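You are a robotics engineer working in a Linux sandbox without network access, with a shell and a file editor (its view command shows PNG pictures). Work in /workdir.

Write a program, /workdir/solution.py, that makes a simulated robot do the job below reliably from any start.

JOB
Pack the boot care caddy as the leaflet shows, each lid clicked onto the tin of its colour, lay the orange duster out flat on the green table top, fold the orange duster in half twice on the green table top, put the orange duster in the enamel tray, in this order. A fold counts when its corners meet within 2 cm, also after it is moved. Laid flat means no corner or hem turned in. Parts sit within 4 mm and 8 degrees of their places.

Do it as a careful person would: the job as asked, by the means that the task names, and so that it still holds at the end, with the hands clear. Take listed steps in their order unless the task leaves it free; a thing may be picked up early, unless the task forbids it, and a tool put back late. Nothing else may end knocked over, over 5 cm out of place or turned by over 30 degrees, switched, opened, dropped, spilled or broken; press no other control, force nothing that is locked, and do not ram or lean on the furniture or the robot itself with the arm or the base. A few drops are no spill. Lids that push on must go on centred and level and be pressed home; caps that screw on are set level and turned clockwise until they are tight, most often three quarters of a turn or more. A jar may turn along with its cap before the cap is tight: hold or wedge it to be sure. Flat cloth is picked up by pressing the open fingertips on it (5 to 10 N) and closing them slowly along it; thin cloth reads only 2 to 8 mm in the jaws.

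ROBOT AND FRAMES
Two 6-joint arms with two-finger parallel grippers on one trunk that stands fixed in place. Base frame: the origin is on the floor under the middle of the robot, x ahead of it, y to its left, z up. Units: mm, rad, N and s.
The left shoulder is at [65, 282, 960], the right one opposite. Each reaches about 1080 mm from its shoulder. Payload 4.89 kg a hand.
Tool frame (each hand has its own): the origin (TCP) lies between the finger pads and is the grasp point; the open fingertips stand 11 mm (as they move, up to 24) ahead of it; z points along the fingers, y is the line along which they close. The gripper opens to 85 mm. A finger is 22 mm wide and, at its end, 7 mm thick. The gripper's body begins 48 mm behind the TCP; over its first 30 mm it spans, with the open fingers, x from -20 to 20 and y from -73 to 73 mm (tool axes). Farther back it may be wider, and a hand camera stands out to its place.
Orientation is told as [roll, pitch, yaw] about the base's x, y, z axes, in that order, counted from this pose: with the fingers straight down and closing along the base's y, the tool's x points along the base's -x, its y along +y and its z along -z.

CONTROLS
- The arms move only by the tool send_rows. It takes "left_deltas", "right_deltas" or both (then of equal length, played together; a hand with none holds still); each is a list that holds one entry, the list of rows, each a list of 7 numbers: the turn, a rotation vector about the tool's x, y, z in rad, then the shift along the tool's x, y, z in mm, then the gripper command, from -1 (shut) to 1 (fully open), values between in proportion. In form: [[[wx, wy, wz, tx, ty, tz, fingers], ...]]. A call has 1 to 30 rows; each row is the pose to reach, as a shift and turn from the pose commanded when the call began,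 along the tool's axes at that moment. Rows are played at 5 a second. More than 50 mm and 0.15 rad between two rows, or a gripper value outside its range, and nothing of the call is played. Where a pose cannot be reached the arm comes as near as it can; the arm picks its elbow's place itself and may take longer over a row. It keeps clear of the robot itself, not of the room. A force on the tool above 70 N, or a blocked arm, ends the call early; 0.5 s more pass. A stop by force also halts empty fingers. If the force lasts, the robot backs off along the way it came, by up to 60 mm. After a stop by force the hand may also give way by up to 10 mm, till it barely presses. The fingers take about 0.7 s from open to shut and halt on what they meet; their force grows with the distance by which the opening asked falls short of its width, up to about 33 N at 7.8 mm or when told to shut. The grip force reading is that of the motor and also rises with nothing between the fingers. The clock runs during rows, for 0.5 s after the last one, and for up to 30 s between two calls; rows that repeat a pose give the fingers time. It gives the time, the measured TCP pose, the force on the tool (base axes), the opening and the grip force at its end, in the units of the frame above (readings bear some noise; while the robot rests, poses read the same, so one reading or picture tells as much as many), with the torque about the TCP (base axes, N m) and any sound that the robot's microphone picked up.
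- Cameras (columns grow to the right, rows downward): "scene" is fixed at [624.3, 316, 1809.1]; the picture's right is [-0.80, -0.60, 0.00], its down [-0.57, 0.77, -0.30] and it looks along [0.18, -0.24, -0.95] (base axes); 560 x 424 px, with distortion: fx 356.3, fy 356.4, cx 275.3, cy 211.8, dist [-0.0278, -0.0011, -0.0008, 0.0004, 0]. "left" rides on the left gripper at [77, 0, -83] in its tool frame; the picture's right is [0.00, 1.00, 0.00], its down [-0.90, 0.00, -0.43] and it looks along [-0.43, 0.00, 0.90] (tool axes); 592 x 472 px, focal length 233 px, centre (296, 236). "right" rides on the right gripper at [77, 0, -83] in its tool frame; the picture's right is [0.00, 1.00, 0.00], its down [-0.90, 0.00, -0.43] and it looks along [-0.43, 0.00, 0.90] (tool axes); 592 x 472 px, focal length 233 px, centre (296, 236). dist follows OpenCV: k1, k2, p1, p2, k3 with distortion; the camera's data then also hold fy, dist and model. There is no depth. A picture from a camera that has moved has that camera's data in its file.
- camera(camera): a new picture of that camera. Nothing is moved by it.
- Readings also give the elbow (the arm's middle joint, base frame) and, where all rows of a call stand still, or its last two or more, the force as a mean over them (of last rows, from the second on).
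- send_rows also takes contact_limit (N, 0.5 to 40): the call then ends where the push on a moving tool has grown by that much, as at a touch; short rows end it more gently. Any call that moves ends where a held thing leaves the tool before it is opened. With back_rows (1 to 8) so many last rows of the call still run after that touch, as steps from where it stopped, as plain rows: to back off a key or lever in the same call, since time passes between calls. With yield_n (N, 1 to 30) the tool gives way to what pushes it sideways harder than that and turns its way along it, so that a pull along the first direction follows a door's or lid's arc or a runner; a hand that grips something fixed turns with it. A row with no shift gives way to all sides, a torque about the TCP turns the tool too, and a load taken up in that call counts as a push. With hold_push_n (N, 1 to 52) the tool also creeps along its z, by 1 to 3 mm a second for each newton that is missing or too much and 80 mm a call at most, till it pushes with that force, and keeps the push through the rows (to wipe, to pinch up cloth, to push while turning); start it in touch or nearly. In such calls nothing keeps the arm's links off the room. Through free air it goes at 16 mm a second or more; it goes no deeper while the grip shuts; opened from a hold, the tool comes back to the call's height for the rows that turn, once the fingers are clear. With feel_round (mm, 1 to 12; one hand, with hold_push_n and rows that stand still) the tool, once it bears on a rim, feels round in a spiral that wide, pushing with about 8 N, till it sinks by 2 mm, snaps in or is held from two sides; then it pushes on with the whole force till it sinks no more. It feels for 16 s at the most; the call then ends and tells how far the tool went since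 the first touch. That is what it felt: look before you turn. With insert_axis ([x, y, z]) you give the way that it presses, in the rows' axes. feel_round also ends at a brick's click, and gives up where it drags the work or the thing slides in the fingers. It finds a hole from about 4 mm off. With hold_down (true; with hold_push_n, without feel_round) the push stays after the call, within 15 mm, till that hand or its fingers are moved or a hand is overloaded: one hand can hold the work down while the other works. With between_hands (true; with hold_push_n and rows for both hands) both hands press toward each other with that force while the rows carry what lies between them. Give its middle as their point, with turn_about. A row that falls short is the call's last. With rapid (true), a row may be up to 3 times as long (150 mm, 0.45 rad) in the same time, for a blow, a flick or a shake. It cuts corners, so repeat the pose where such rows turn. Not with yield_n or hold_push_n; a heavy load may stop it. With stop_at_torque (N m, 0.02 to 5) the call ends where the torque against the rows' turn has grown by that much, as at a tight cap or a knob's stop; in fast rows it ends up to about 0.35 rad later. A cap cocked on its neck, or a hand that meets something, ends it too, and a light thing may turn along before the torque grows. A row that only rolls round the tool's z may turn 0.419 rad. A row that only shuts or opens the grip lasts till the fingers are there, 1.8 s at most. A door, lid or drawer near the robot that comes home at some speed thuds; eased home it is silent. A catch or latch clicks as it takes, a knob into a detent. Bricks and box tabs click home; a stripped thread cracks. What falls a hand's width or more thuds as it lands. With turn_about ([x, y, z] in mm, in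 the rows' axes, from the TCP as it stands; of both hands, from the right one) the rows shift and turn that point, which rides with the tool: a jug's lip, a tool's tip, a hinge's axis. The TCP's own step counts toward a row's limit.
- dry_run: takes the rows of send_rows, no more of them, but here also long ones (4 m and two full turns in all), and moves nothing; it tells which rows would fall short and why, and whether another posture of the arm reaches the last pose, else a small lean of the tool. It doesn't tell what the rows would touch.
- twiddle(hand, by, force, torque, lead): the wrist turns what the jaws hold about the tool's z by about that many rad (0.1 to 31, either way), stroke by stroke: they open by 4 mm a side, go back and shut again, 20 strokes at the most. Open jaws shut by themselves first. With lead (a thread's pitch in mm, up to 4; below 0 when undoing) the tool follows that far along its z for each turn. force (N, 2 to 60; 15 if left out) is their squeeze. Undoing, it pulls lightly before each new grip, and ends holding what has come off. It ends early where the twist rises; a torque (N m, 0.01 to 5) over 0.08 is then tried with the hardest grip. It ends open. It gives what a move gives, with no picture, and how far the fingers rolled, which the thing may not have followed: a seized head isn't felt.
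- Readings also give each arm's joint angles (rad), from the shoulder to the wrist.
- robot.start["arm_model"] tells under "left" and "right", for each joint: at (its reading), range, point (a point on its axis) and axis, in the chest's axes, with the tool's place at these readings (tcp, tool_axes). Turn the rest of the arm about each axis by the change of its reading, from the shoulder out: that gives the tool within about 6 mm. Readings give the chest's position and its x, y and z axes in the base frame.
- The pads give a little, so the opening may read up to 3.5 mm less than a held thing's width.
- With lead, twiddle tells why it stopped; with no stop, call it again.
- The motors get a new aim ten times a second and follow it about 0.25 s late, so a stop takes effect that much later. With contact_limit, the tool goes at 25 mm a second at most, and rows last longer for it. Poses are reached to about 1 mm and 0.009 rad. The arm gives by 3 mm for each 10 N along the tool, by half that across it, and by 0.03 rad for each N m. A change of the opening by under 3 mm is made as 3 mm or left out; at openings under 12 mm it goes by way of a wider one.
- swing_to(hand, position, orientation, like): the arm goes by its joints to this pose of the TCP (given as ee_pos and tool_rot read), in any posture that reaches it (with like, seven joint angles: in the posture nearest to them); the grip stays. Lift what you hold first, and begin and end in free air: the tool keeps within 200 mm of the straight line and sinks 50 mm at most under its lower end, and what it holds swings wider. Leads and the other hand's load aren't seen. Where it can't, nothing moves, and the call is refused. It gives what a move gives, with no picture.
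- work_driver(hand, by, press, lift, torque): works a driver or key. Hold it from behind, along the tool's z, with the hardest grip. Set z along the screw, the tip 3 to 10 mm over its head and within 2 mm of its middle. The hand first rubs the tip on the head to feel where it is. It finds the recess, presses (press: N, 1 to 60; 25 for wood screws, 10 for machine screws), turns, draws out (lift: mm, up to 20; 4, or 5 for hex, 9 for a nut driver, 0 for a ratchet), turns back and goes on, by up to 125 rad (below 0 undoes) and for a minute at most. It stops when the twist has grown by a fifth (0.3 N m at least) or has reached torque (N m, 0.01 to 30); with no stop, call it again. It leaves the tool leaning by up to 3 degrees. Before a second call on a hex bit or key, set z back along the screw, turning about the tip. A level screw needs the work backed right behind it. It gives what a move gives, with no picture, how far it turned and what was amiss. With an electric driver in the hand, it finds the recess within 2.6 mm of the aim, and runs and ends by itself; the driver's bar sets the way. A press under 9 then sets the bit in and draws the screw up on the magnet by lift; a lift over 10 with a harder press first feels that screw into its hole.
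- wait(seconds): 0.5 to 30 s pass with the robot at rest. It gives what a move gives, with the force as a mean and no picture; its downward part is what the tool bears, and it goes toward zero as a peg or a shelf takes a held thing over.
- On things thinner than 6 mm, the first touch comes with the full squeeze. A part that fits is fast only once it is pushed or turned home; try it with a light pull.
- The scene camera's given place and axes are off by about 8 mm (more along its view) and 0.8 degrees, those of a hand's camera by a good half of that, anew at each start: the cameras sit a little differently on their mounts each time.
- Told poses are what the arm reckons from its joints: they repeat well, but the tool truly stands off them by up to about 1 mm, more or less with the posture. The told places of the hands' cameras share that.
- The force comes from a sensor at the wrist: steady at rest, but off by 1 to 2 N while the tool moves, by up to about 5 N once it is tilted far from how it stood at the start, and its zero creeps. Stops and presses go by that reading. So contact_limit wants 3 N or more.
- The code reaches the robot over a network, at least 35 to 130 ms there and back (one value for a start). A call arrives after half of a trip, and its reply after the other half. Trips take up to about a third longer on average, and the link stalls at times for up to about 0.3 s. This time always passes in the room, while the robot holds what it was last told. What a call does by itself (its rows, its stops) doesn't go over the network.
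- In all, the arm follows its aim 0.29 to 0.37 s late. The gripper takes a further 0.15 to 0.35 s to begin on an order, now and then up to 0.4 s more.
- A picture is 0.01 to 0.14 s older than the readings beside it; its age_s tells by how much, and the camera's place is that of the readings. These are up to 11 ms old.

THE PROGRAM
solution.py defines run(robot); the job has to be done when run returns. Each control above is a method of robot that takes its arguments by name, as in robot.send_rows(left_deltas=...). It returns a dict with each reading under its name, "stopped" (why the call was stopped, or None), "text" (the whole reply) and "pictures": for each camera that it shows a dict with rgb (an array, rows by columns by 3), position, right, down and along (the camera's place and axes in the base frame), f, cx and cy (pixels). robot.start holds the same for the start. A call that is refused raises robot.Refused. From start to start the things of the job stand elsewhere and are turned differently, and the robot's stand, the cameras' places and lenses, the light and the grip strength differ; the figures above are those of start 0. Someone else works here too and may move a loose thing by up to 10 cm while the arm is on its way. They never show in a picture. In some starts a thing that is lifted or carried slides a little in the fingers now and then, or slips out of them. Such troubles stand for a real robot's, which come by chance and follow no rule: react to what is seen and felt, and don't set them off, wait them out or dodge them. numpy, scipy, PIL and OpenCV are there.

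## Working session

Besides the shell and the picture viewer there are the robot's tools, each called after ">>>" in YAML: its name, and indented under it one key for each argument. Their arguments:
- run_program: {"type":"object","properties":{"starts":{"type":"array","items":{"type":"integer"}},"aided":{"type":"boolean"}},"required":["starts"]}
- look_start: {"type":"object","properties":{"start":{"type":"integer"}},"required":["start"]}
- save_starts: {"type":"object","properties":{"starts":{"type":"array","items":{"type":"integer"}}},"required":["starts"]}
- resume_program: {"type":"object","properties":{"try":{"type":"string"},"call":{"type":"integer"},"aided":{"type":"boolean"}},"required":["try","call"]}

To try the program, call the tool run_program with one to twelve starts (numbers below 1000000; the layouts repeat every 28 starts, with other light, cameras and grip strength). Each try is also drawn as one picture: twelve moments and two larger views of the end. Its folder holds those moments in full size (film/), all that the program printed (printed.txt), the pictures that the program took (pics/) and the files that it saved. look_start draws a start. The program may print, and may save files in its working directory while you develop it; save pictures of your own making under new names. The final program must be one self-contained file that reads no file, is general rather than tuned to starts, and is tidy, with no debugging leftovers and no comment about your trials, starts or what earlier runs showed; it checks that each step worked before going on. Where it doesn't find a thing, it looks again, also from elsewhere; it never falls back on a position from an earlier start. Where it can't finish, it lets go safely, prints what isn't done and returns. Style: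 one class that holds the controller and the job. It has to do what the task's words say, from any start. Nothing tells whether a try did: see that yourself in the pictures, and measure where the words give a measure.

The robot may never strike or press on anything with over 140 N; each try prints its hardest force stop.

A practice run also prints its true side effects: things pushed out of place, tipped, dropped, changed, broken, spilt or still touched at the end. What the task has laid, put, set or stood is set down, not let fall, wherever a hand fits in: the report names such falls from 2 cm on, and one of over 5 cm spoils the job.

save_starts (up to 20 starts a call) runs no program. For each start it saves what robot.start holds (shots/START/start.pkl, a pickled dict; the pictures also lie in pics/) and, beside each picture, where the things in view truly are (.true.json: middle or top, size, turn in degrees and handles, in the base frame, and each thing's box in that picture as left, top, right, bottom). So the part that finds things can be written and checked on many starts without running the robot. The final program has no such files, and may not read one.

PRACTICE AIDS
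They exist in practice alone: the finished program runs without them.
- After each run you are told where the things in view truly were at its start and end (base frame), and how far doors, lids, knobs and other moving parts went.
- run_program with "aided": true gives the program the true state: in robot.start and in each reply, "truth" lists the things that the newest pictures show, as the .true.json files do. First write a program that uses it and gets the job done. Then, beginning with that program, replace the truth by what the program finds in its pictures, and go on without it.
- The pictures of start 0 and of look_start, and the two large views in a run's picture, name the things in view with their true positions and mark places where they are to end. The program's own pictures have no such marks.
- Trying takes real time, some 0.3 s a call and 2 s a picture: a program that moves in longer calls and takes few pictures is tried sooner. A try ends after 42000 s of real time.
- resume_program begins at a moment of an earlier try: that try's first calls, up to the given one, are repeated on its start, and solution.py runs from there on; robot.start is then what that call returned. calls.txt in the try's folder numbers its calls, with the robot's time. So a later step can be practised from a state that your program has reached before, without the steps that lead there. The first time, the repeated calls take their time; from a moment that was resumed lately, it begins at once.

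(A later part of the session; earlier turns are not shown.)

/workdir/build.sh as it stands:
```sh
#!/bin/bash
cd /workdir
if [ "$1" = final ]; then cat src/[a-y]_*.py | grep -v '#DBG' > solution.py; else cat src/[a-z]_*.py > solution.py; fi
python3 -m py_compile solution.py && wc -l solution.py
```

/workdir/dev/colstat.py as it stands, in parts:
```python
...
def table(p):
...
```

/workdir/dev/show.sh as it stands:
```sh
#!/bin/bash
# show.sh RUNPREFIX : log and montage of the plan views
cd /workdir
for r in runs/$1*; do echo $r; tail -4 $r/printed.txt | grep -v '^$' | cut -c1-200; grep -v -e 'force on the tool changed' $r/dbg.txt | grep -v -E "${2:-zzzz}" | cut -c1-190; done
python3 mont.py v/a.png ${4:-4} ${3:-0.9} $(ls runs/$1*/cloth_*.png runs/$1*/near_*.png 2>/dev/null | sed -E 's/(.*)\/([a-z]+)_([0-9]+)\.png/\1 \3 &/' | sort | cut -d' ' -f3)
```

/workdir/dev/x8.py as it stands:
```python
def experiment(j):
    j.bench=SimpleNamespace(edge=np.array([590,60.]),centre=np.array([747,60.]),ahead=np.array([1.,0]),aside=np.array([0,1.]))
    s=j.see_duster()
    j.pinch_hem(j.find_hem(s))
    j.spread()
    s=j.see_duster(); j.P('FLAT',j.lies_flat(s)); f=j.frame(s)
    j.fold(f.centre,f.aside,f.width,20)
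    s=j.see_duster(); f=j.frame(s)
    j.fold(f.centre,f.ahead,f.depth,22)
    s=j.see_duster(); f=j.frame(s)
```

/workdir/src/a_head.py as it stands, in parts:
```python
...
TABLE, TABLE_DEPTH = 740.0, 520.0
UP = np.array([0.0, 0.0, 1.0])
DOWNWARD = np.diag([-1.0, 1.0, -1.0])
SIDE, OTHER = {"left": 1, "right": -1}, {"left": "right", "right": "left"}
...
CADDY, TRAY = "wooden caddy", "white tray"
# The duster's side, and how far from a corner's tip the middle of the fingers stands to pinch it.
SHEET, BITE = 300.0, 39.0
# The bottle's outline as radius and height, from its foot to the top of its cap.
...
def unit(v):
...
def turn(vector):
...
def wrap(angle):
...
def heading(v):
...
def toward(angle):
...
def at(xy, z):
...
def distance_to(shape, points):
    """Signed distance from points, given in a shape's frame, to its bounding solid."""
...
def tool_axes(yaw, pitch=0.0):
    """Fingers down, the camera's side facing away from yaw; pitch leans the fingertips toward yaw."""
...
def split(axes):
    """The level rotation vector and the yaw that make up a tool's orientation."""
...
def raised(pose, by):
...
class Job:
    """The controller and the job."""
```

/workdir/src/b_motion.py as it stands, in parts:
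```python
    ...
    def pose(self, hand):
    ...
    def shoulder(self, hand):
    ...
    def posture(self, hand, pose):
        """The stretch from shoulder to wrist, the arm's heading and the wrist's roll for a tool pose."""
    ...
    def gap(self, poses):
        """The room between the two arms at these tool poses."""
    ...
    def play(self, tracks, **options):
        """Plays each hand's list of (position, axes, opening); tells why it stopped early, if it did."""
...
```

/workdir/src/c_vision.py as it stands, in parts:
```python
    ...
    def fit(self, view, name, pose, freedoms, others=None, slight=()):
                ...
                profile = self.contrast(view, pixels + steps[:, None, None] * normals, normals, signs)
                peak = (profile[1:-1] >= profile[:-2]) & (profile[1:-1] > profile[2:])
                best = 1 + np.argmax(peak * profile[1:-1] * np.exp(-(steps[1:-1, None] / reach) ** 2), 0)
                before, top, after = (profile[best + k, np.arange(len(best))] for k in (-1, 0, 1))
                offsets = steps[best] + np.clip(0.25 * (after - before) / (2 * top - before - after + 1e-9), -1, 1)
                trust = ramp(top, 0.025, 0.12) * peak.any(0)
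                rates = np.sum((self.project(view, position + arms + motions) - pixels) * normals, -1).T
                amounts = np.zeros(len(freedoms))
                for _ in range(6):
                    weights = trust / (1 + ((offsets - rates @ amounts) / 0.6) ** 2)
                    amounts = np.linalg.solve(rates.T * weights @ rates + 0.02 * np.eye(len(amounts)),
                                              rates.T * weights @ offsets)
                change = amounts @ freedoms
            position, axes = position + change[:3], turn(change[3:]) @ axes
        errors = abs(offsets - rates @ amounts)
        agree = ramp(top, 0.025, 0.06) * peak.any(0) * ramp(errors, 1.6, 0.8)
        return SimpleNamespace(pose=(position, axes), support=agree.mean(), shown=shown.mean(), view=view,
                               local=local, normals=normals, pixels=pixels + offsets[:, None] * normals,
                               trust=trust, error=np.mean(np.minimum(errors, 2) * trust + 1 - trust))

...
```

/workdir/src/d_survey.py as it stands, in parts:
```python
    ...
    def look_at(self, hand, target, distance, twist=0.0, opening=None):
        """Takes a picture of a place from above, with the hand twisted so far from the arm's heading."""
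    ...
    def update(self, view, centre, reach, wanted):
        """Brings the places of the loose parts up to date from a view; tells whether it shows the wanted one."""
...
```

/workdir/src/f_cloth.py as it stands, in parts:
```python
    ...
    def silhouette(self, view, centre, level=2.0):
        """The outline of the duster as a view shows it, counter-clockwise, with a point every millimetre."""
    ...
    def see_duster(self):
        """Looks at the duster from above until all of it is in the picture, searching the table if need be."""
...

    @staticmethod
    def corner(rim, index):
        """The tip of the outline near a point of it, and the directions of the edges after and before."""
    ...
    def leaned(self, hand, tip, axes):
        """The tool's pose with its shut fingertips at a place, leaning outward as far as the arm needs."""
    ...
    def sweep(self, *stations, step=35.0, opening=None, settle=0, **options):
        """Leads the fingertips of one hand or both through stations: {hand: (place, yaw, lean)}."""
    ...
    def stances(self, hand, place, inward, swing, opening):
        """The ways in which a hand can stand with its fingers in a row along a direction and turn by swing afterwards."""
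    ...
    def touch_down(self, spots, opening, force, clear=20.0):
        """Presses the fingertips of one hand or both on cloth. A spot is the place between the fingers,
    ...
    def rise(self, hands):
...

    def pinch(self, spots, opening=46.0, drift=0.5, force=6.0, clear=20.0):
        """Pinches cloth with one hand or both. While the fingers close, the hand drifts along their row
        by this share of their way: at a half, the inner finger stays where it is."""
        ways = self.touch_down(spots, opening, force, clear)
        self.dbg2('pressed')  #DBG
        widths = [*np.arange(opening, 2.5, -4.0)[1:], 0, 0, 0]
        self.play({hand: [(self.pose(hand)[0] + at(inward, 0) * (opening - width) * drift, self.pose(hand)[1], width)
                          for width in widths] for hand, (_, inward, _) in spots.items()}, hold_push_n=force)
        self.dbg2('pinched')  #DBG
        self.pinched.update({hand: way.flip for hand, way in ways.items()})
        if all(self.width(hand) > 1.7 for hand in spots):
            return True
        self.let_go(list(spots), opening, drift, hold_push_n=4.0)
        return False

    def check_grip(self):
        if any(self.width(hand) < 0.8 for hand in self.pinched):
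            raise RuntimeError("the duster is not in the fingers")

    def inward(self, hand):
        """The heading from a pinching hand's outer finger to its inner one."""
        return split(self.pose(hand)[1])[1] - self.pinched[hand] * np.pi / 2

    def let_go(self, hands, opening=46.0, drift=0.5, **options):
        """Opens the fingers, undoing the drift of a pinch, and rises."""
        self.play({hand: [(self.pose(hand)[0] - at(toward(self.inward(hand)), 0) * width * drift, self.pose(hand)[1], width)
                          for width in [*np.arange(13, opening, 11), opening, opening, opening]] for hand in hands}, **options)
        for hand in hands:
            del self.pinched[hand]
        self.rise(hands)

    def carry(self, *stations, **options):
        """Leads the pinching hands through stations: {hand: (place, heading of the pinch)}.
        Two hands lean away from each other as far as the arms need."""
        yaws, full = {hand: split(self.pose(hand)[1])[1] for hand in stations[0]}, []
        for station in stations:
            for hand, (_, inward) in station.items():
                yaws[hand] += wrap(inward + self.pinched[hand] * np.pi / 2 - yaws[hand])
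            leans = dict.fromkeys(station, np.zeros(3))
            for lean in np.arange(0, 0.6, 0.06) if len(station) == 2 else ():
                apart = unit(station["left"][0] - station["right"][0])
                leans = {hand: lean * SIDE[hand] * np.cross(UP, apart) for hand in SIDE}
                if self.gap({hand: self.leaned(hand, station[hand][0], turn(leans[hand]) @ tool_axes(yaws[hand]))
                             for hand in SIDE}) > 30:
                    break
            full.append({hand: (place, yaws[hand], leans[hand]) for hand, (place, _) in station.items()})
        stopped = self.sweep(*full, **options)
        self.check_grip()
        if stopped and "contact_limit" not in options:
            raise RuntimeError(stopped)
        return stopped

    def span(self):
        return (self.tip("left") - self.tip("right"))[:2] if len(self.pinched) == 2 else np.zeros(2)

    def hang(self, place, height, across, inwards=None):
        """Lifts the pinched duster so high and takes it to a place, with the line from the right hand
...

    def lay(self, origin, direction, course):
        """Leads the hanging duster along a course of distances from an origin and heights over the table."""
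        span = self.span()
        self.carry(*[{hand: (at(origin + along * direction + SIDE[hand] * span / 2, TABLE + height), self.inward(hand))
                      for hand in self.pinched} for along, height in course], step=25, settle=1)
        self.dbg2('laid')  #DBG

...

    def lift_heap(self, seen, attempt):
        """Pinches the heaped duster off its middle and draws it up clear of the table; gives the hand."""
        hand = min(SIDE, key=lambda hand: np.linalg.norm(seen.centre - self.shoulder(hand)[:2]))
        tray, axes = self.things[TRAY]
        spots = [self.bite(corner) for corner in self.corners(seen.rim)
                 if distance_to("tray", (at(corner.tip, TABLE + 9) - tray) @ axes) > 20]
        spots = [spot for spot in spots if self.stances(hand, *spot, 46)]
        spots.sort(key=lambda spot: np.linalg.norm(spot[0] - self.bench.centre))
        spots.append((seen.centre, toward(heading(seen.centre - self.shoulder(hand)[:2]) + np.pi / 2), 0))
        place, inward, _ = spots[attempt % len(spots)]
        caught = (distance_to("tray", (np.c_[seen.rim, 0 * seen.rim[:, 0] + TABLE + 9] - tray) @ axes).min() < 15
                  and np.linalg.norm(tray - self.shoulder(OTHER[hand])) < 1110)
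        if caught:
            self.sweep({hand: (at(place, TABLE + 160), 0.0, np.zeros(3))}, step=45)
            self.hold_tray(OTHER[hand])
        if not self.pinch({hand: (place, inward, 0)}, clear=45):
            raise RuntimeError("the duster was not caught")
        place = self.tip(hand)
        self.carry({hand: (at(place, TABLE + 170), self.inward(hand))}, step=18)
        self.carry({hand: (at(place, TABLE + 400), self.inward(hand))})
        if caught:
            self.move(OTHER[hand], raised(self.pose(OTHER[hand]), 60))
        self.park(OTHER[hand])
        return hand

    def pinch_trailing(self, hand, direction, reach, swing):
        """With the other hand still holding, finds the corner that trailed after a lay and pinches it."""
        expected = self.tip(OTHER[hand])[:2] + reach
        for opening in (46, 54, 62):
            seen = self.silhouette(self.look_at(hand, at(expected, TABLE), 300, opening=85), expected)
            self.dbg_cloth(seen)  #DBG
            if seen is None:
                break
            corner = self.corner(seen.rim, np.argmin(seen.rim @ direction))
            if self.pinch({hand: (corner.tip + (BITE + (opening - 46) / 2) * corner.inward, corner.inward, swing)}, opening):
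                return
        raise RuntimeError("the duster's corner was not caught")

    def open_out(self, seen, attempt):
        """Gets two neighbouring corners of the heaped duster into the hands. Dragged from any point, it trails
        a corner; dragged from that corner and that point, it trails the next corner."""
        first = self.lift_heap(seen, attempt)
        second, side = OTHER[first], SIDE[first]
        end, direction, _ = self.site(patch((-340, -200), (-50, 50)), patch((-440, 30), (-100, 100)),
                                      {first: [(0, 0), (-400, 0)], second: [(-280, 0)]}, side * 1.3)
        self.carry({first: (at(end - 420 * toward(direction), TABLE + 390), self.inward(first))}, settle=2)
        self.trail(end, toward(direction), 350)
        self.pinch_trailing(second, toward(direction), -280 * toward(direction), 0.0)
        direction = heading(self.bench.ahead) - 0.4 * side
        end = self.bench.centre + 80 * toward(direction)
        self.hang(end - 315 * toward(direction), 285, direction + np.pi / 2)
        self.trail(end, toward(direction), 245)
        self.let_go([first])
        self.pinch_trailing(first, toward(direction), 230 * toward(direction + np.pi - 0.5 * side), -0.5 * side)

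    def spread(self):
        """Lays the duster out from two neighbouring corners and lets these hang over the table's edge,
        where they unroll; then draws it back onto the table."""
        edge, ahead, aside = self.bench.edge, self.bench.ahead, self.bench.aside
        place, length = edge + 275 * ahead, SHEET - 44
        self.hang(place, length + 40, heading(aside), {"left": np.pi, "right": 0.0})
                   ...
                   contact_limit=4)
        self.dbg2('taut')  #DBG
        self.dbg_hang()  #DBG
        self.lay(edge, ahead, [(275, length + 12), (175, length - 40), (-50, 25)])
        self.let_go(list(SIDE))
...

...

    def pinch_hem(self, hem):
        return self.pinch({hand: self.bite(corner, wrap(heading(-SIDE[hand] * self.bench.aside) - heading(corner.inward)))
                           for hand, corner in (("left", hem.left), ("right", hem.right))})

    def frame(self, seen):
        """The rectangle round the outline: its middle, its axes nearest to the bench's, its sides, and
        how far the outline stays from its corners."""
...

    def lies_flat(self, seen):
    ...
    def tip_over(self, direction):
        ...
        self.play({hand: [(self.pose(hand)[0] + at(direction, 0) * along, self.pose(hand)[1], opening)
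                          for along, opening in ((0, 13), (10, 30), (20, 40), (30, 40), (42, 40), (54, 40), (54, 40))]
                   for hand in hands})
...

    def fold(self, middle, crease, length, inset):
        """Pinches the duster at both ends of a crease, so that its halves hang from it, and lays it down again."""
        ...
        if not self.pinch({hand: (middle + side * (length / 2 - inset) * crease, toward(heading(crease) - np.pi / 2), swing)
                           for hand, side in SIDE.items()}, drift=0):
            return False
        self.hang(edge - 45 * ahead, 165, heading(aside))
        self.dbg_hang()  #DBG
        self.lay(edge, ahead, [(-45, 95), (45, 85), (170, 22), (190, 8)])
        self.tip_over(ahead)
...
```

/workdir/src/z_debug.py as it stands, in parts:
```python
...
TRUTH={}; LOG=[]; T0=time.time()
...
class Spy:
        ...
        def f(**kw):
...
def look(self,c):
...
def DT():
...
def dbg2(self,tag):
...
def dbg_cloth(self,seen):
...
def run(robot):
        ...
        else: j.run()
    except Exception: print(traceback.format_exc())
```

View /workdir/v/a.png

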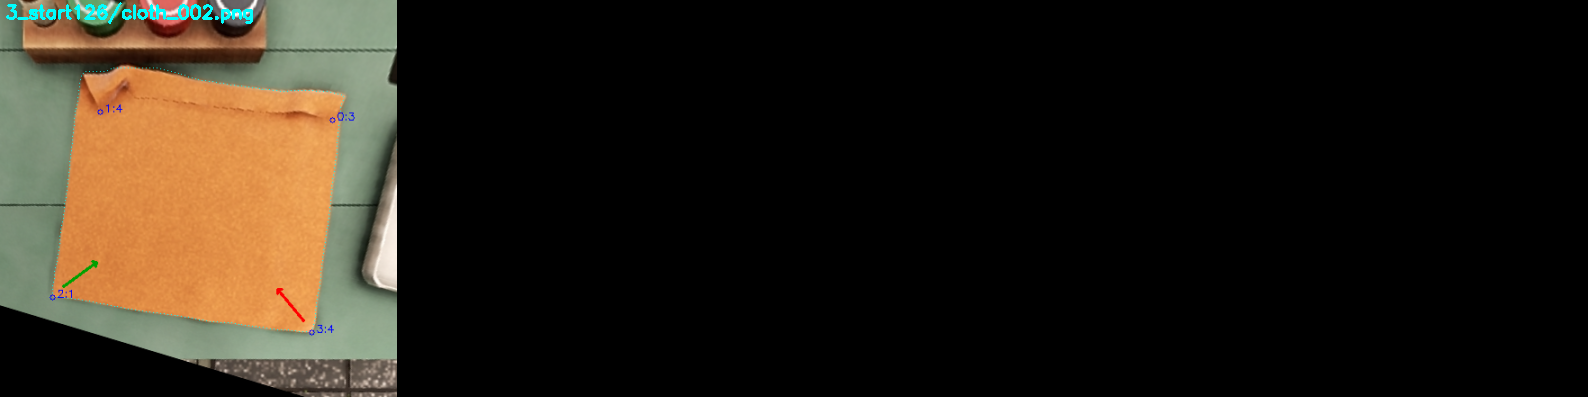

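```bash
cd /workdir && python3 - <<'P'
p='src/f_cloth.py'; s=open(p).read()
def rep(a,b,new):
    global s
    i=s.index(a); k=s.index(b,i); s=s[:i]+new+s[k:]
rep("    def pinch(self, spots","    def check_grip",'''    def pinch(self, spots, opening, drift=0.0, twist=0.0, clear=20.0):
        """Pinches cloth with one hand or both, the fingers' row twisted so far from each spot's direction.
        While they close, the hand drifts by a share of their way: at a half, the inner finger stays where it is.
        A hand that has caught nothing rises again."""
        ways = self.touch_down({hand: (place, toward(heading(inward) + twist), swing)
                                for hand, (place, inward, swing) in spots.items()}, opening, 6.0, clear)
        self.dbg2('pressed')  #DBG
        widths = [*np.arange(opening, 2.5, -4.0)[1:], 0, 0, 0]
        self.play({hand: [(self.pose(hand)[0] + at(inward, 0) * (opening - width) * drift, self.pose(hand)[1], width)
                          for width in widths] for hand, (_, inward, _) in spots.items()}, hold_push_n=6.0)
        self.dbg2('pinched')  #DBG
        self.pinched.update({hand: way.flip * np.pi / 2 + twist for hand, way in ways.items()})
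        empty = [hand for hand in spots if self.width(hand) < 1.7]
        if empty:
            self.play({hand: [(*raised(self.pose(hand), 8), 0.0)] for hand in empty})
            self.let_go(empty)
        return not empty

    def pinch_corners(self, corners, swings, clear=20.0):
        """Pinches a corner with each of these hands; where the cloth does not rise, tries the other way across."""
        for twist, opening in ((0, 48), (np.pi / 2, 48), (0, 72)):
            if self.pinch({hand: (corner.tip + (18 + opening / 2) * corner.inward, corner.inward, swings[hand])
                           for hand, corner in corners.items() if hand not in self.pinched},
                          opening, 0.0 if twist else 0.5, twist, clear):
                return
        raise RuntimeError("the duster's corner was not caught")

''')
rep("    def inward(self","    def span(self",'''    def inward(self, hand):
        """The heading from a pinching hand into the cloth."""
        return split(self.pose(hand)[1])[1] - self.pinched[hand]

    def let_go(self, hands):
        self.play({hand: [(*self.pose(hand), opening) for opening in (15.0, 30.0, 40.0, 40.0, 40.0)] for hand in hands})
        for hand in hands:
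            del self.pinched[hand]
        self.rise(hands)

    def carry(self, *stations, **options):
        """Leads the pinching hands through stations: {hand: (place, heading of the pinch)}. They turn as far
        as the wrists allow, and two hands lean away from each other as far as the arms need."""
        yaws, full = {hand: split(self.pose(hand)[1])[1] for hand in stations[0]}, []
        neutral = {hand: yaws[hand] + self.posture(hand, self.pose(hand))[2] - self.posture(hand, self.pose(hand))[1]
                   for hand in yaws}
        for station in stations:
            for hand, (place, inward) in station.items():
                middle = neutral[hand] + self.posture(hand, (place, DOWNWARD))[1]
                yaws[hand] = np.clip(yaws[hand] + wrap(inward + self.pinched[hand] - yaws[hand]), middle - 2.7, middle + 2.7)
            leans = dict.fromkeys(station, np.zeros(3))
            for lean in np.arange(0, 0.6, 0.06) if len(station) == 2 else ():
                apart = unit(station["left"][0] - station["right"][0])
                leans = {hand: lean * SIDE[hand] * np.cross(UP, apart) for hand in SIDE}
                if self.gap({hand: self.leaned(hand, station[hand][0], turn(leans[hand]) @ tool_axes(yaws[hand]))
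                             for hand in SIDE}) > 30:
                    break
            full.append({hand: (place, yaws[hand], leans[hand]) for hand, (place, _) in station.items()})
        stopped = self.sweep(*full, **options)
        self.check_grip()
        if stopped and "contact_limit" not in options:
            raise RuntimeError(stopped)
        return stopped

''')
rep("    @staticmethod\n    def bite","        caught = (",'''    def lift_heap(self, seen, attempt):
        """Pinches the heaped duster off its middle and draws it up clear of the table; gives the hand."""
        hand = min(SIDE, key=lambda hand: np.linalg.norm(seen.centre - self.shoulder(hand)[:2]))
        tray, axes = self.things[TRAY]
        corners = [corner for corner in self.corners(seen.rim)
                   if distance_to("tray", (at(corner.tip, TABLE + 9) - tray) @ axes) > 20
                   and self.stances(hand, corner.tip + 42 * corner.inward, corner.inward, 0, 48)]
        corners.sort(key=lambda corner: np.linalg.norm(corner.tip - self.bench.centre))
        inward = unit(seen.centre - self.bench.centre)
        corners.append(SimpleNamespace(tip=seen.centre - 60 * inward, inward=inward))
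        corner = corners[attempt % len(corners)]
''')
s=s.replace("self.sweep({hand: (at(place, TABLE + 160), 0.0, np.zeros(3))}, step=45)","self.sweep({hand: (at(corner.tip, TABLE + 160), 0.0, np.zeros(3))}, step=45)")
s=s.replace('''        if not self.pinch({hand: (place, inward, 0)}, clear=45):
            raise RuntimeError("the duster was not caught")
''','''        self.pinch_corners({hand: corner}, {hand: 0.0}, clear=45)
''')
rep("        for opening in (46, 54, 62):","    def open_out",'''        seen = self.silhouette(self.look_at(hand, at(expected, TABLE), 300, opening=85), expected)
        self.dbg_cloth(seen)  #DBG
        if seen is None:
            raise RuntimeError("the duster's corner is not to be seen")
        self.pinch_corners({hand: self.corner(seen.rim, np.argmin(seen.rim @ direction))}, {hand: swing})

''')
rep("    def pinch_hem","    def frame",'''    def pinch_hem(self, hem):
        corners = {"left": hem.left, "right": hem.right}
        self.pinch_corners(corners, {hand: wrap(heading(-SIDE[hand] * self.bench.aside) - heading(corner.inward))
                                     for hand, corner in corners.items()})

''')
s=s.replace("for hand, side in SIDE.items()}, drift=0):\n            return False","for hand, side in SIDE.items()}, 68):\n            return False")
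s=s.replace("for along, opening in ((0, 13), (10, 30), (20, 40), (30, 40), (42, 40), (54, 40), (54, 40))]","for along, opening in ((0, 13), (10, 30), (20, 40), (32, 40), (46, 40), (62, 40), (62, 40))]")
s=s.replace("[(-45, 95), (45, 85), (170, 22), (190, 8)]","[(-45, 85), (45, 75), (160, 22), (180, 8)]").replace("self.hang(edge - 45 * ahead, 165,","self.hang(edge - 45 * ahead, 155,")
open(p,'w').write(s)
p='src/a_head.py'; s=open(p).read()
s=s.replace('''# The duster's side, and how far from a corner's tip the middle of the fingers stands to pinch it.
SHEET, BITE = 300.0, 39.0''','''# The length of the duster's side.
SHEET = 300.0''')
open(p,'w').write(s)
p='src/z_debug.py'; s=open(p).read()
s=s.replace("    except Exception: print(traceback.format_exc())","    except Exception: print(traceback.format_exc()[-700:])")
open(p,'w').write(s)
P
grep -n BITE src/*.py; dev/res.sh dev/x8.py 020_start126:236 && echo ok
```

```text
ok
```

>>> resume_program:
  try: "020_start126"
  call: 236
  aided: true

```text
start 126: the program ran to its end; ended at 491 s after 37 calls; force stops 0; side effects: none; picture: runs/024_start126/film.png
truly, at the start (base frame, mm): boot care caddy middle [928.0, 141.0, 753.0], turned 104.0 degrees; black polish tin middle [721.0, 298.0, 757.0], turned 11.0 degrees; red polish tin middle [651.0, 220.0, 757.0], turned -103.0 degrees; green polish tin middle [751.0, 393.0, 757.0], turned -97.0 degrees; black shoe brush middle [749.0, 178.0, 757.0], turned -101.0 degrees; yellow shoe brush middle [862.0, 367.0, 757.0], turned -79.0 degrees; leather oil bottle middle [796.0, 82.0, 777.0], turned 53.0 degrees; black tin lid middle [649.0, 427.0, 746.0], turned -14.0 degrees; red tin lid middle [637.0, 298.0, 746.0], turned -176.0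 degrees; green tin lid middle [675.0, 57.0, 746.0], turned -166.0 degrees; orange duster middle [956.0, -359.0, 762.0], its own corners [[1018.0, -285.0, 744.0], [1033.0, -343.0, 749.0], [842.0, -368.0, 741.0], [925.0, -268.0, 747.0]], 26% lying open; green table top top [850.0, -260.0, 740.0], turned -90.0 degrees; tray top [745.0, -221.0, 744.0], turned -105.0 degrees; enamel tray middle [745.0, -221.0, 752.0], turned -105.0 degrees
truly, at the end (base frame, mm): boot care caddy middle [980.0, 133.0, 753.0], turned 90.0 degrees; black polish tin middle [957.0, 42.0, 769.0], turned -20.0 degrees; red polish tin middle [958.0, 108.0, 769.0], turned -132.0 degrees; green polish tin middle [958.0, 177.0, 769.0], turned -128.0 degrees; black shoe brush middle [1014.0, 70.0, 769.0], turned 90.0 degrees; yellow shoe brush middle [1015.0, 196.0, 769.0], turned -90.0 degrees; leather oil bottle middle [958.0, 237.0, 789.0], turned -2.0 degrees; black tin lid middle [957.0, 42.0, 783.0], turned -55.0 degrees; red tin lid middle [958.0, 108.0, 783.0], turned 142.0 degrees; green tin lid middle [958.0, 177.0, 783.0], turned -179.0 degrees; orange duster middle [748.0, 57.0, 742.0], its own corners [[891.0, -84.0, 749.0], [889.0, 206.0, 748.0], [607.0, 203.0, 741.0], [608.0, -89.0, 746.0]], 96% lying open; green table top top [850.0, -260.0, 740.0], turned -90.0 degrees; tray top [745.0, -221.0, 744.0], turned -105.0 degrees; enamel tray middle [745.0, -221.0, 752.0], turned -105.0 degrees; leaflet middle [1164.0, 210.0, 873.0], turned -90.0 degrees
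on.py", line 1650, in run
    experiment(j)
    ~~~~~~~~~~^^^
  File "solution.py", line 1661, in experiment
    j.fold(f.centre,f.aside,f.width,20)
    ~~~~~~^^^^^^^^^^^^^^^^^^^^^^^^^^^^^
  File "solution.py", line 1538, in fold
    self.hang(edge - 45 * ahead, 155, heading(aside))
    ~~~~~~~~~^^^^^^^^^^^^^^^^^^^^^^^^^^^^^^^^^^^^^^^^
  File "solution.py", line 1385, in hang
    self.carry(station(0, 100), step=20)
    ~~~~~~~~~~^^^^^^^^^^^^^^^^^^^^^^^^^^
  File "solution.py", line 1364, in carry
    self.check_grip()
    ~~~~~~~~~~~~~~~^^
  File "solution.py", line 1333, in check_grip
    raise RuntimeError("the duster is not in the fingers")
RuntimeError: the duster is not in the fingers
```

```bash
cd /workdir && dev/show.sh 024 'TRAY|caddy|hang|pressed| hem ' 0.9 | tail -60
```

```text
runs/024_start126
  File "solution.py", line 1333, in check_grip
    raise RuntimeError("the duster is not in the fingers")
RuntimeError: the duster is not in the fingers
  2 t=415 r=3 CLOTH area 77115 centre [770.8  75.6] cut False open 0.88 top 756.0 [[858, -73, 743], [867, 185, 744], [661, 238, 741], [622, -50, 744]] @ 2
  2 t=415 r=3 stance {'left': (36, 0), 'right': (-51, 0)} 2
  8 t=430 r=48 pinched left tip [702.3 186.3 740.6] F [-0.1  0.1  4.9] w 1.9 | right tip [673.5  -9.9 740.5] F [-0.6 -0.5  5.1] w 2.7 |
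 11 t=437 r=92 taut left tip [ 864.5  162.  1035.6] F [ 0.2 -4.6 -0.4] w 2.4 | right tip [ 864.9  -41.6 1037.2] F [0.2 4.  0.1] w 2.4 |
 12 t=437 r=93 CLOTH None open 0.18 top 1056.0 [[925, -93, 824], [894, 173, 774], [887, 175, 1011], [866, -50, 1020]] @ 12
 13 t=441 r=122 laid left tip [541.3 163.4 764.5] F [ 0.  -7.5 -0.2] w 3.2 | right tip [540.5 -44.1 765.4] F [0.7 6.8 0.2] w 2.4 |
 18 t=451 r=158 CLOTH area 52253 centre [676.   51.7] cut False open 0.62 top 749.0 [[764, -88, 747], [763, 199, 748], [588, 194, 623], [587, -92, 628]] @ 18
 18 t=451 r=158 stance {'left': (-87, 0), 'right': (93, 0)} 3
 24 t=466 r=209 slid left tip [877.  185.4 740.5] F [-0.4 -0.5  3.6] w 0.0 | right tip [876.7 -65.1 740.3] F [ 0.1 -0.1  5.1] w 0.0 |
 28 t=474 r=229 CLOTH area 87212 centre [747.1  56.6] cut True open 0.99 top 750.0 [[895, -82, 748], [894, 204, 750], [599, 201, 741], [602, -90, 748]] @ 28
 30 t=476 r=233 CLOTH area 87304 centre [746.7  56.9] cut False open 0.99 top 750.0 [[895, -82, 748], [894, 204, 750], [599, 201, 741], [602, -90, 748]] @ 30
 30 t=476 r=233 frame [749.2  55.7] 0.7 305 298 fill 0.959 miss [ 6.8  5.8 10.   2. ]
 30 t=476 r=233 FLAT True
 30 t=476 r=233 frame [749.2  55.7] 0.7 305 298 fill 0.959 miss [ 6.8  5.8 10.   2. ]
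 30 t=476 r=233 stance {'left': (-89, 0), 'right': (91, 0)} 3
   [36 t=489.4] stopped in row 4 (left hand): the held thing left the tool; the commanded pose is now the measured one
 36 t=489 r=277 pinched left tip [748.3 184.8 737.1] F [-0.1 -0.4 -0.5] w 57.5 | right tip [751.5 -73.  737.2] F [0.1 0.  3.4] w 52.1 |
```

View /workdir/v/a.png

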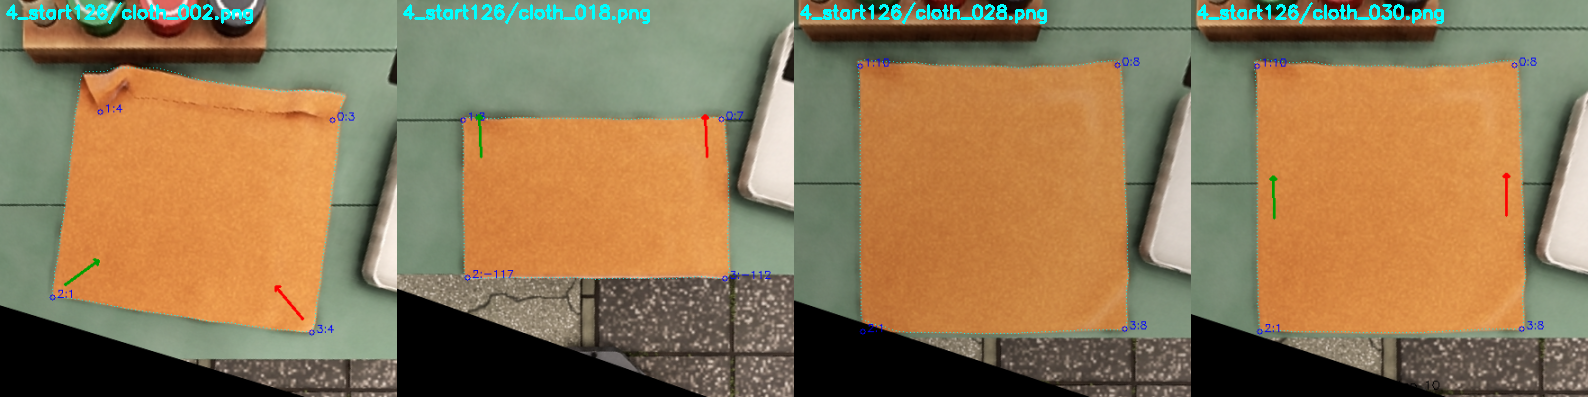

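```bash
cd /workdir && python3 - <<'P'
p='src/f_cloth.py'; s=open(p).read()
def rep(a,b,new):
    global s
    i=s.index(a); k=s.index(b,i); s=s[:i]+new+s[k:]
rep("        widths = [*np.arange(opening, 2.5","        self.dbg2('pinched')",'''        for _ in range(6):
            opening = min(opening, max(self.width(hand) for hand in spots))
            widths = [*np.arange(opening, 2.5, -4.0)[1:], 0, 0, 0]
            if not self.play({hand: [(self.pose(hand)[0] + at(inward, 0) * (opening - width) * drift, self.pose(hand)[1], width)
                                     for width in widths] for hand, (_, inward, _) in spots.items()}, hold_push_n=6.0):
                break
''')
s=s.replace("empty = [hand for hand in spots if self.width(hand) < 1.7]","empty = [hand for hand in spots if not 1.7 < self.width(hand) < 25]")
s=s.replace('''    def lay(self, origin, direction, course):
        """Leads the hanging duster along a course of distances from an origin and heights over the table."""
        span = self.span()
''','''    def lay(self, origin, direction, course, slack=0.0):
        """Leads the hanging duster along a course of distances from an origin and heights over the table."""
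        span = self.span() - slack * unit(self.span())
''')
s=s.replace("[(275, length + 12), (175, length - 40), (-50, 25)])","[(275, length + 12), (185, length - 45), (-25, 25)], slack=6)")
open(p,'w').write(s)
P
cat > dev/x8.py <<'P'
def experiment(j):
    s=j.see_duster(); j.P('FLAT',j.lies_flat(s)); f=j.frame(s)
    j.fold(f.centre,f.aside,f.width,20)
    s=j.see_duster(); f=j.frame(s)
    j.fold(f.centre,f.ahead,f.depth,22)
    s=j.see_duster(); f=j.frame(s)
P
dev/res.sh dev/x8.py 024_start126:266 && echo ok
```

```text
ok
```

>>> resume_program:
  try: "024_start126"
  call: 266
  aided: true

```text
start 126: the program ran to its end; ended at 563 s after 35 calls; force stops 0; side effects: none; picture: runs/025_start126/film.png
truly, at the start (base frame, mm): boot care caddy middle [928.0, 141.0, 753.0], turned 104.0 degrees; black polish tin middle [721.0, 298.0, 757.0], turned 11.0 degrees; red polish tin middle [651.0, 220.0, 757.0], turned -103.0 degrees; green polish tin middle [751.0, 393.0, 757.0], turned -97.0 degrees; black shoe brush middle [749.0, 178.0, 757.0], turned -101.0 degrees; yellow shoe brush middle [862.0, 367.0, 757.0], turned -79.0 degrees; leather oil bottle middle [796.0, 82.0, 777.0], turned 53.0 degrees; black tin lid middle [649.0, 427.0, 746.0], turned -14.0 degrees; red tin lid middle [637.0, 298.0, 746.0], turned -176.0 degrees; green tin lid middle [675.0, 57.0, 746.0], turned -166.0 degrees; orange duster middle [956.0, -359.0, 762.0], its own corners [[1018.0, -285.0, 744.0], [1033.0, -343.0, 749.0], [842.0, -368.0, 741.0], [925.0, -268.0, 747.0]], 26% lying open; green table top top [850.0, -260.0, 740.0], turned -90.0 degrees; tray top [745.0, -221.0, 744.0], turned -105.0 degrees; enamel tray middle [745.0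, -221.0, 752.0], turned -105.0 degrees
truly, at the end (base frame, mm): boot care caddy middle [980.0, 133.0, 753.0], turned 90.0 degrees; black polish tin middle [957.0, 42.0, 769.0], turned -20.0 degrees; red polish tin middle [958.0, 108.0, 769.0], turned -132.0 degrees; green polish tin middle [958.0, 177.0, 769.0], turned -128.0 degrees; black shoe brush middle [1014.0, 70.0, 769.0], turned 90.0 degrees; yellow shoe brush middle [1015.0, 196.0, 769.0], turned -90.0 degrees; leather oil bottle middle [958.0, 237.0, 789.0], turned -2.0 degrees; black tin lid middle [957.0, 42.0, 783.0], turned -55.0 degrees; red tin lid middle [958.0, 108.0, 783.0], turned 142.0 degrees; green tin lid middle [958.0, 177.0, 783.0], turned -179.0 degrees; orange duster middle [762.0, 50.0, 745.0], its own corners [[695.0, -14.0, 741.0], [701.0, -30.0, 741.0], [701.0, -28.0, 746.0], [723.0, -36.0, 741.0]], 26% lying open; green table top top [850.0, -260.0, 740.0], turned -90.0 degrees; tray top [745.0, -221.0, 744.0], turned -105.0 degrees; enamel tray middle [745.0, -221.0, 752.0], turned -105.0 degrees
```

```bash
cd /workdir && dev/show.sh 025 'TRAY|caddy|hang|pressed| hem ' 0.9 | tail -60
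```

```text
runs/025_start126
  2 t=477 r=226 CLOTH area 87137 centre [746.9  56.8] cut True open 0.99 top 750.0 [[895, -82, 748], [894, 204, 750], [599, 201, 741], [602, -90, 748]] @ 2
  4 t=479 r=229 CLOTH area 87317 centre [746.8  57.2] cut False open 0.99 top 750.0 [[895, -82, 748], [894, 204, 750], [599, 201, 741], [602, -90, 748]] @ 4
  4 t=479 r=229 frame [749.5  55.8] 0.6 306 298 fill 0.958 miss [ 6.9  5.6 10.5  2.3]
  4 t=479 r=229 FLAT True
  4 t=479 r=229 frame [749.5  55.8] 0.6 306 298 fill 0.958 miss [ 6.9  5.6 10.5  2.3]
  4 t=479 r=229 stance {'left': (-89, 0), 'right': (91, 0)} 3
   [10 t=491.8] stopped in row 3 (left hand): the held thing left the tool; the commanded pose is now the measured one
 11 t=502 r=320 pinched left tip [749.7 184.3 740.9] F [-0.8  0.   5.9] w 3.2 | right tip [752.2 -72.8 740.6] F [-0.4 -0.6  6. ] w 3.5 |
 14 t=506 r=344 CLOTH None open 0.1 top 925.0 [[552, -81, 779], [556, 207, 779], [536, 208, 778], [531, -83, 778]] @ 14
 15 t=510 r=361 laid left tip [770.7 188.6 747.8] F [0.1 0.1 0.3] w 3.2 | right tip [770.3 -69.  748.7] F [ 0.3 -0.8  0.5] w 3.5 |
 20 t=520 r=380 CLOTH area 43222 centre [723.5  63.5] cut False open 0.5 top 764.0 [[657, -86, 741], [654, 210, 741], [653, 207, 743], [655, -85, 748]] @ 20
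 20 t=520 r=380 frame [724.5  59.7] -0.8 152 302 fill 0.942 miss [10.6 11.1  4.8  5.5]
 20 t=520 r=380 stance {'left': (-1, -25), 'right': (-1, 25)} 40
 26 t=541 r=447 pinched left tip [768.8  58.9 745.3] F [-1.4  0.3  7.6] w 4.1 | right tip [682.1  60.9 744.8] F [ 2.7 -0.4  8.4] w 12.7 |
 29 t=547 r=488 CLOTH None open 0.07 top 922.0 [[544, 16, 761], [549, -10, 773], [532, -10, 777], [560, -12, 788]] @ 29
 30 t=550 r=512 laid left tip [770.2 103.7 749.3] F [ 0.5 -2.   2.7] w 4.1 | right tip [770.9  15.8 751.3] F [-2.3  1.3  4.9] w 4.1 |
 35 t=563 r=543 CLOTH area 23700 centre [766.4  50.6] cut False open 0.26 top 765.0 [[695, -14, 741], [701, -30, 741], [701, -28, 746], [723, -36, 741]] @ 35
 35 t=563 r=543 frame [765.2  50.1] 8.7 159 157 fill 0.949 miss [ 8.1 11.6  2.5  5.3]
```

View /workdir/v/a.png

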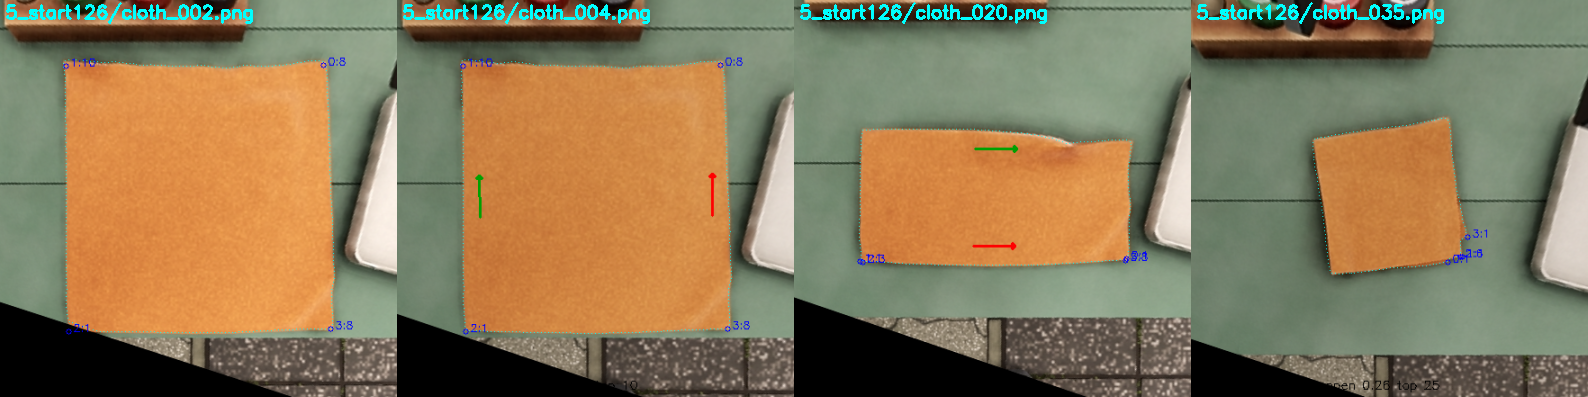

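```bash
cd /workdir && ls runs/025_start126/pics | grep png | tr '\n' ' '; ls runs/025_start126/film | tr '\n' ' '; python3 - <<'P'
import cv2,glob,numpy as np
fs=sorted(glob.glob('runs/025_start126/pics/*.png'))
L=[f for f in fs if 'left' in f][-2:]; S=[f for f in fs if 'scene' in f][-2:]
ims=[cv2.resize(cv2.imread(f)[70:270,170:420],None,fx=2.6,fy=2.6,interpolation=cv2.INTER_CUBIC) for f in L]
im2=[cv2.resize(cv2.imread(f)[150:400,80:392],(650,520),interpolation=cv2.INTER_CUBIC) for f in S]
cv2.imwrite('v/a.png',np.vstack([np.hstack(ims),np.hstack(im2)]))
P
```

```text
312_left.png 314_left.png 316_left.png 327_scene.png 333_left.png 343_scene.png 349_left.png 00_414s.png 01_437s.png 02_437s.png 03_461s.png 04_486s.png 05_486s.png 06_506s.png 07_506s.png 08_541s.png 09_547s.png 10_547s.png 11_563s.png 
```

View /workdir/v/a.png

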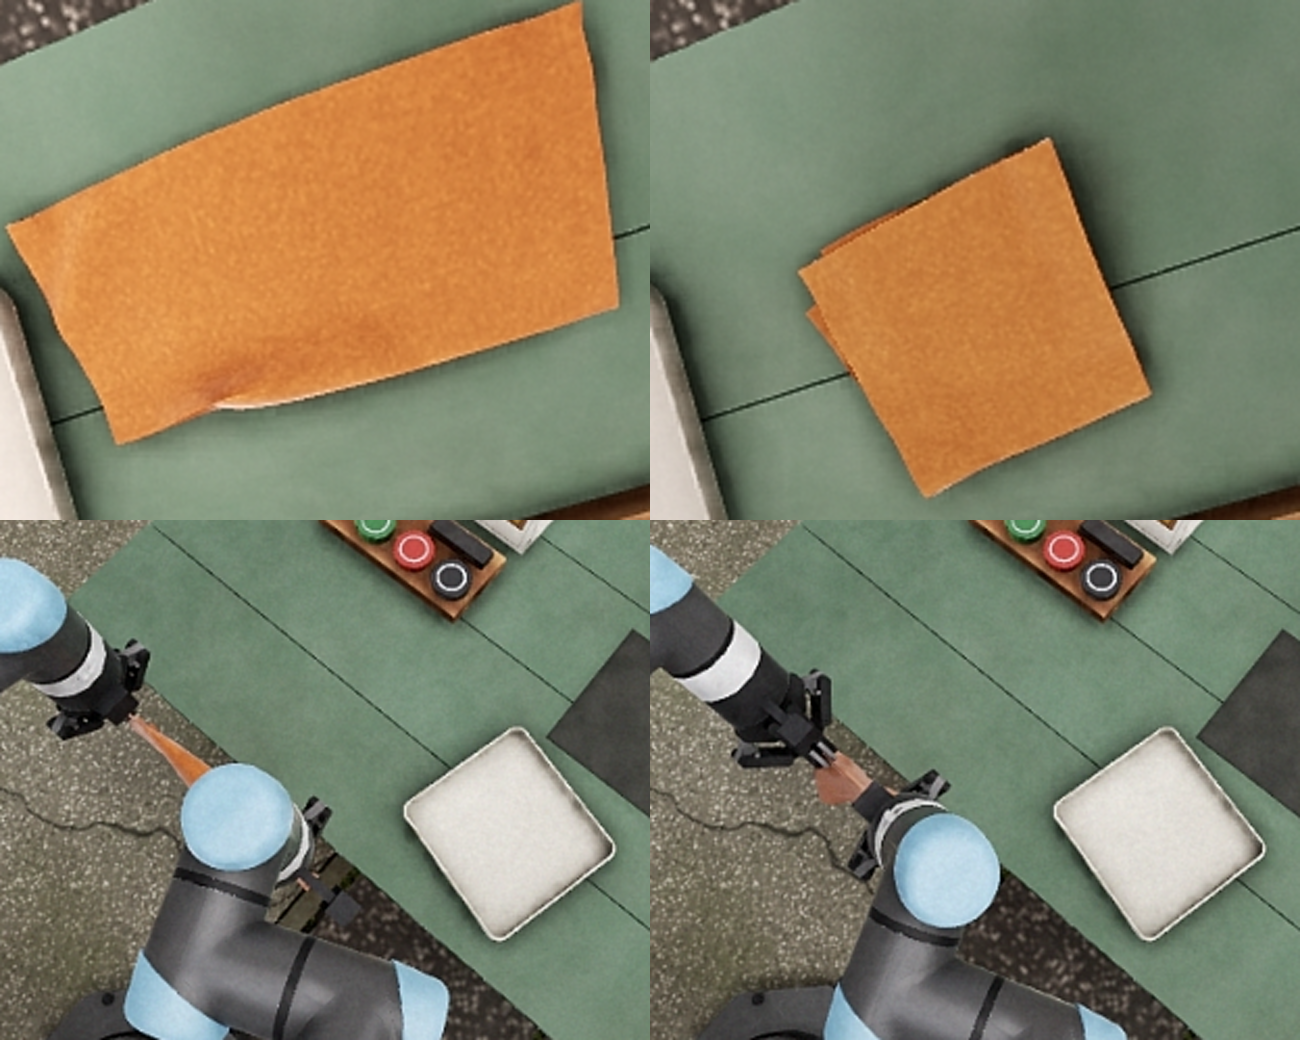

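```bash
cd /workdir && cat > dev/lab2.py <<'P'
def snap(j,tag,hands=('right',),box=(200,380,206,386)):
    for h in hands:
        v=j.look(h); a,b,c,d=box
        im=cv2.resize(np.ascontiguousarray(np.asarray(v.lens['rgb'])[a:b,c:d,::-1]),(440,440),interpolation=cv2.INTER_CUBIC)
        cv2.imwrite(f'near_{j.robot.n:03}.png',cv2.putText(im,h+' '+tag,(3,432),0,.6,(0,255,255),1))
    d=TRUTH['orange duster']; j.P('SNAP',tag,'open',d['lies_open'],'top',d['top_z']-740,(DT()-(0,0,740)).astype(int).tolist(),'@',d['call'])
def wrapsnap(name,after=True,hands=('right',),box=(170,350,206,386)):
    f=getattr(Job,name)
    def g(s,*a,**k):
        r=f(s,*a,**k); snap(s,name,hands,box); return r
    setattr(Job,name,g)
HANG=False
P
cat dev/lab2.py > dev/x8.py; cat >> dev/x8.py <<'P'
def experiment(j):
    for n in ('pinch','hang','lay'): wrapsnap(n,hands=('left','right'))
    r=Job.rise
    def rise(s,h):
        snap(s,'wiped',('left','right'),(150,370,186,406)); r(s,h)
    Job.rise=rise
    j.fold(np.array([749.5,55.8]),toward(np.radians(90.6)),298,20)
    s=j.see_duster(); f=j.frame(s)
P
dev/res.sh dev/x8.py 024_start126:266 && echo ok
```

```text
ok
```

>>> resume_program:
  try: "024_start126"
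  call: 266
  aided: true

```text
start 126: the program ran to its end; ended at 476 s after 0 calls; force stops 0; side effects: none; picture: runs/026_start126/film.png
truly, at the start (base frame, mm): boot care caddy middle [928.0, 141.0, 753.0], turned 104.0 degrees; black polish tin middle [721.0, 298.0, 757.0], turned 11.0 degrees; red polish tin middle [651.0, 220.0, 757.0], turned -103.0 degrees; green polish tin middle [751.0, 393.0, 757.0], turned -97.0 degrees; black shoe brush middle [749.0, 178.0, 757.0], turned -101.0 degrees; yellow shoe brush middle [862.0, 367.0, 757.0], turned -79.0 degrees; leather oil bottle middle [796.0, 82.0, 777.0], turned 53.0 degrees; black tin lid middle [649.0, 427.0, 746.0], turned -14.0 degrees; red tin lid middle [637.0, 298.0, 746.0], turned -176.0 degrees; green tin lid middle [675.0, 57.0, 746.0], turned -166.0 degrees; orange duster middle [956.0, -359.0, 762.0], its own corners [[1018.0, -285.0, 744.0], [1033.0, -343.0, 749.0], [842.0, -368.0, 741.0], [925.0, -268.0, 747.0]], 26% lying open; green table top top [850.0, -260.0, 740.0], turned -90.0 degrees; tray top [745.0, -221.0, 744.0], turned -105.0 degrees; enamel tray middle [745.0, -221.0, 752.0], turned -105.0 degrees
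truly, at the end (base frame, mm): boot care caddy middle [980.0, 133.0, 753.0], turned 90.0 degrees; black polish tin middle [957.0, 42.0, 769.0], turned -20.0 degrees; red polish tin middle [958.0, 108.0, 769.0], turned -132.0 degrees; green polish tin middle [958.0, 177.0, 769.0], turned -128.0 degrees; black shoe brush middle [1014.0, 70.0, 769.0], turned 90.0 degrees; yellow shoe brush middle [1015.0, 196.0, 769.0], turned -90.0 degrees; leather oil bottle middle [958.0, 237.0, 789.0], turned -2.0 degrees; black tin lid middle [957.0, 42.0, 783.0], turned -55.0 degrees; red tin lid middle [958.0, 108.0, 783.0], turned 142.0 degrees; green tin lid middle [958.0, 177.0, 783.0], turned -179.0 degrees; orange duster middle [746.0, 57.0, 741.0], its own corners [[895.0, -82.0, 748.0], [894.0, 204.0, 750.0], [599.0, 201.0, 741.0], [602.0, -90.0, 748.0]], 99% lying open; green table top top [850.0, -260.0, 740.0], turned -90.0 degrees; tray top [745.0, -221.0, 744.0], turned -105.0 degrees; enamel tray middle [745.0, -221.0, 752.0], turned -105.0 degrees
                     for hand, side in SIDE.items()}, 68):
                       ^^^^^^^^^^^^^^^^^^^^^^^^^^^^^^^^^^^^
  File "solution.py", line 1667, in g
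    r=f(s,*a,**k); snap(s,name,hands,box); return r
  File "solution.py", line 1308, in pinch
    ways = self.touch_down({hand: (place, toward(heading(inward) + twist), swing)
                            for hand, (place, inward, swing) in spots.items()}, opening, 6.0, clear)
  File "solution.py", line 1277, in touch_down
    self.dbg_spots(spots, best)  #DBG
    ~~~~~~~~~~~~~~^^^^^^^^^^^^^
  File "solution.py", line 1639, in dbg_spots
    im,px,name=self.last
               ^^^^^^^^^
AttributeError: 'Job' object has no attribute 'last'
```

```bash
cd /workdir && dev/show.sh 026 'TRAY|caddy|hang|pressed| hem ' 0.9 | tail -60
```

```text
runs/026_start126
    im,px,name=self.last
               ^^^^^^^^^
AttributeError: 'Job' object has no attribute 'last'
  0 t=476 r=0 stance {'left': (-89, 0), 'right': (91, 0)} 3Traceback (most recent call last):
  File "/workdir/mont.py", line 15, in <module>
    mont(sys.argv[4:],cols,out,sc,[f.replace('/pics','')[-24:] for f in sys.argv[4:]])
    ~~~~^^^^^^^^^^^^^^^^^^^^^^^^^^^^^^^^^^^^^^^^^^^^^^^^^^^^^^^^^^^^^^^^^^^^^^^^^^^^^^
  File "/workdir/mont.py", line 5, in mont
    h=max(i.shape[0] for i in ims);w=max(i.shape[1] for i in ims)
ValueError: max() iterable argument is empty
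```

```bash
cd /workdir && sed -i 's/^    im,px,name=self.last$/    if not hasattr(self,"last"): return\n    im,px,name=self.last/' src/z_debug.py && dev/res.sh dev/x8.py 024_start126:266 && echo ok
```

```text
ok
```

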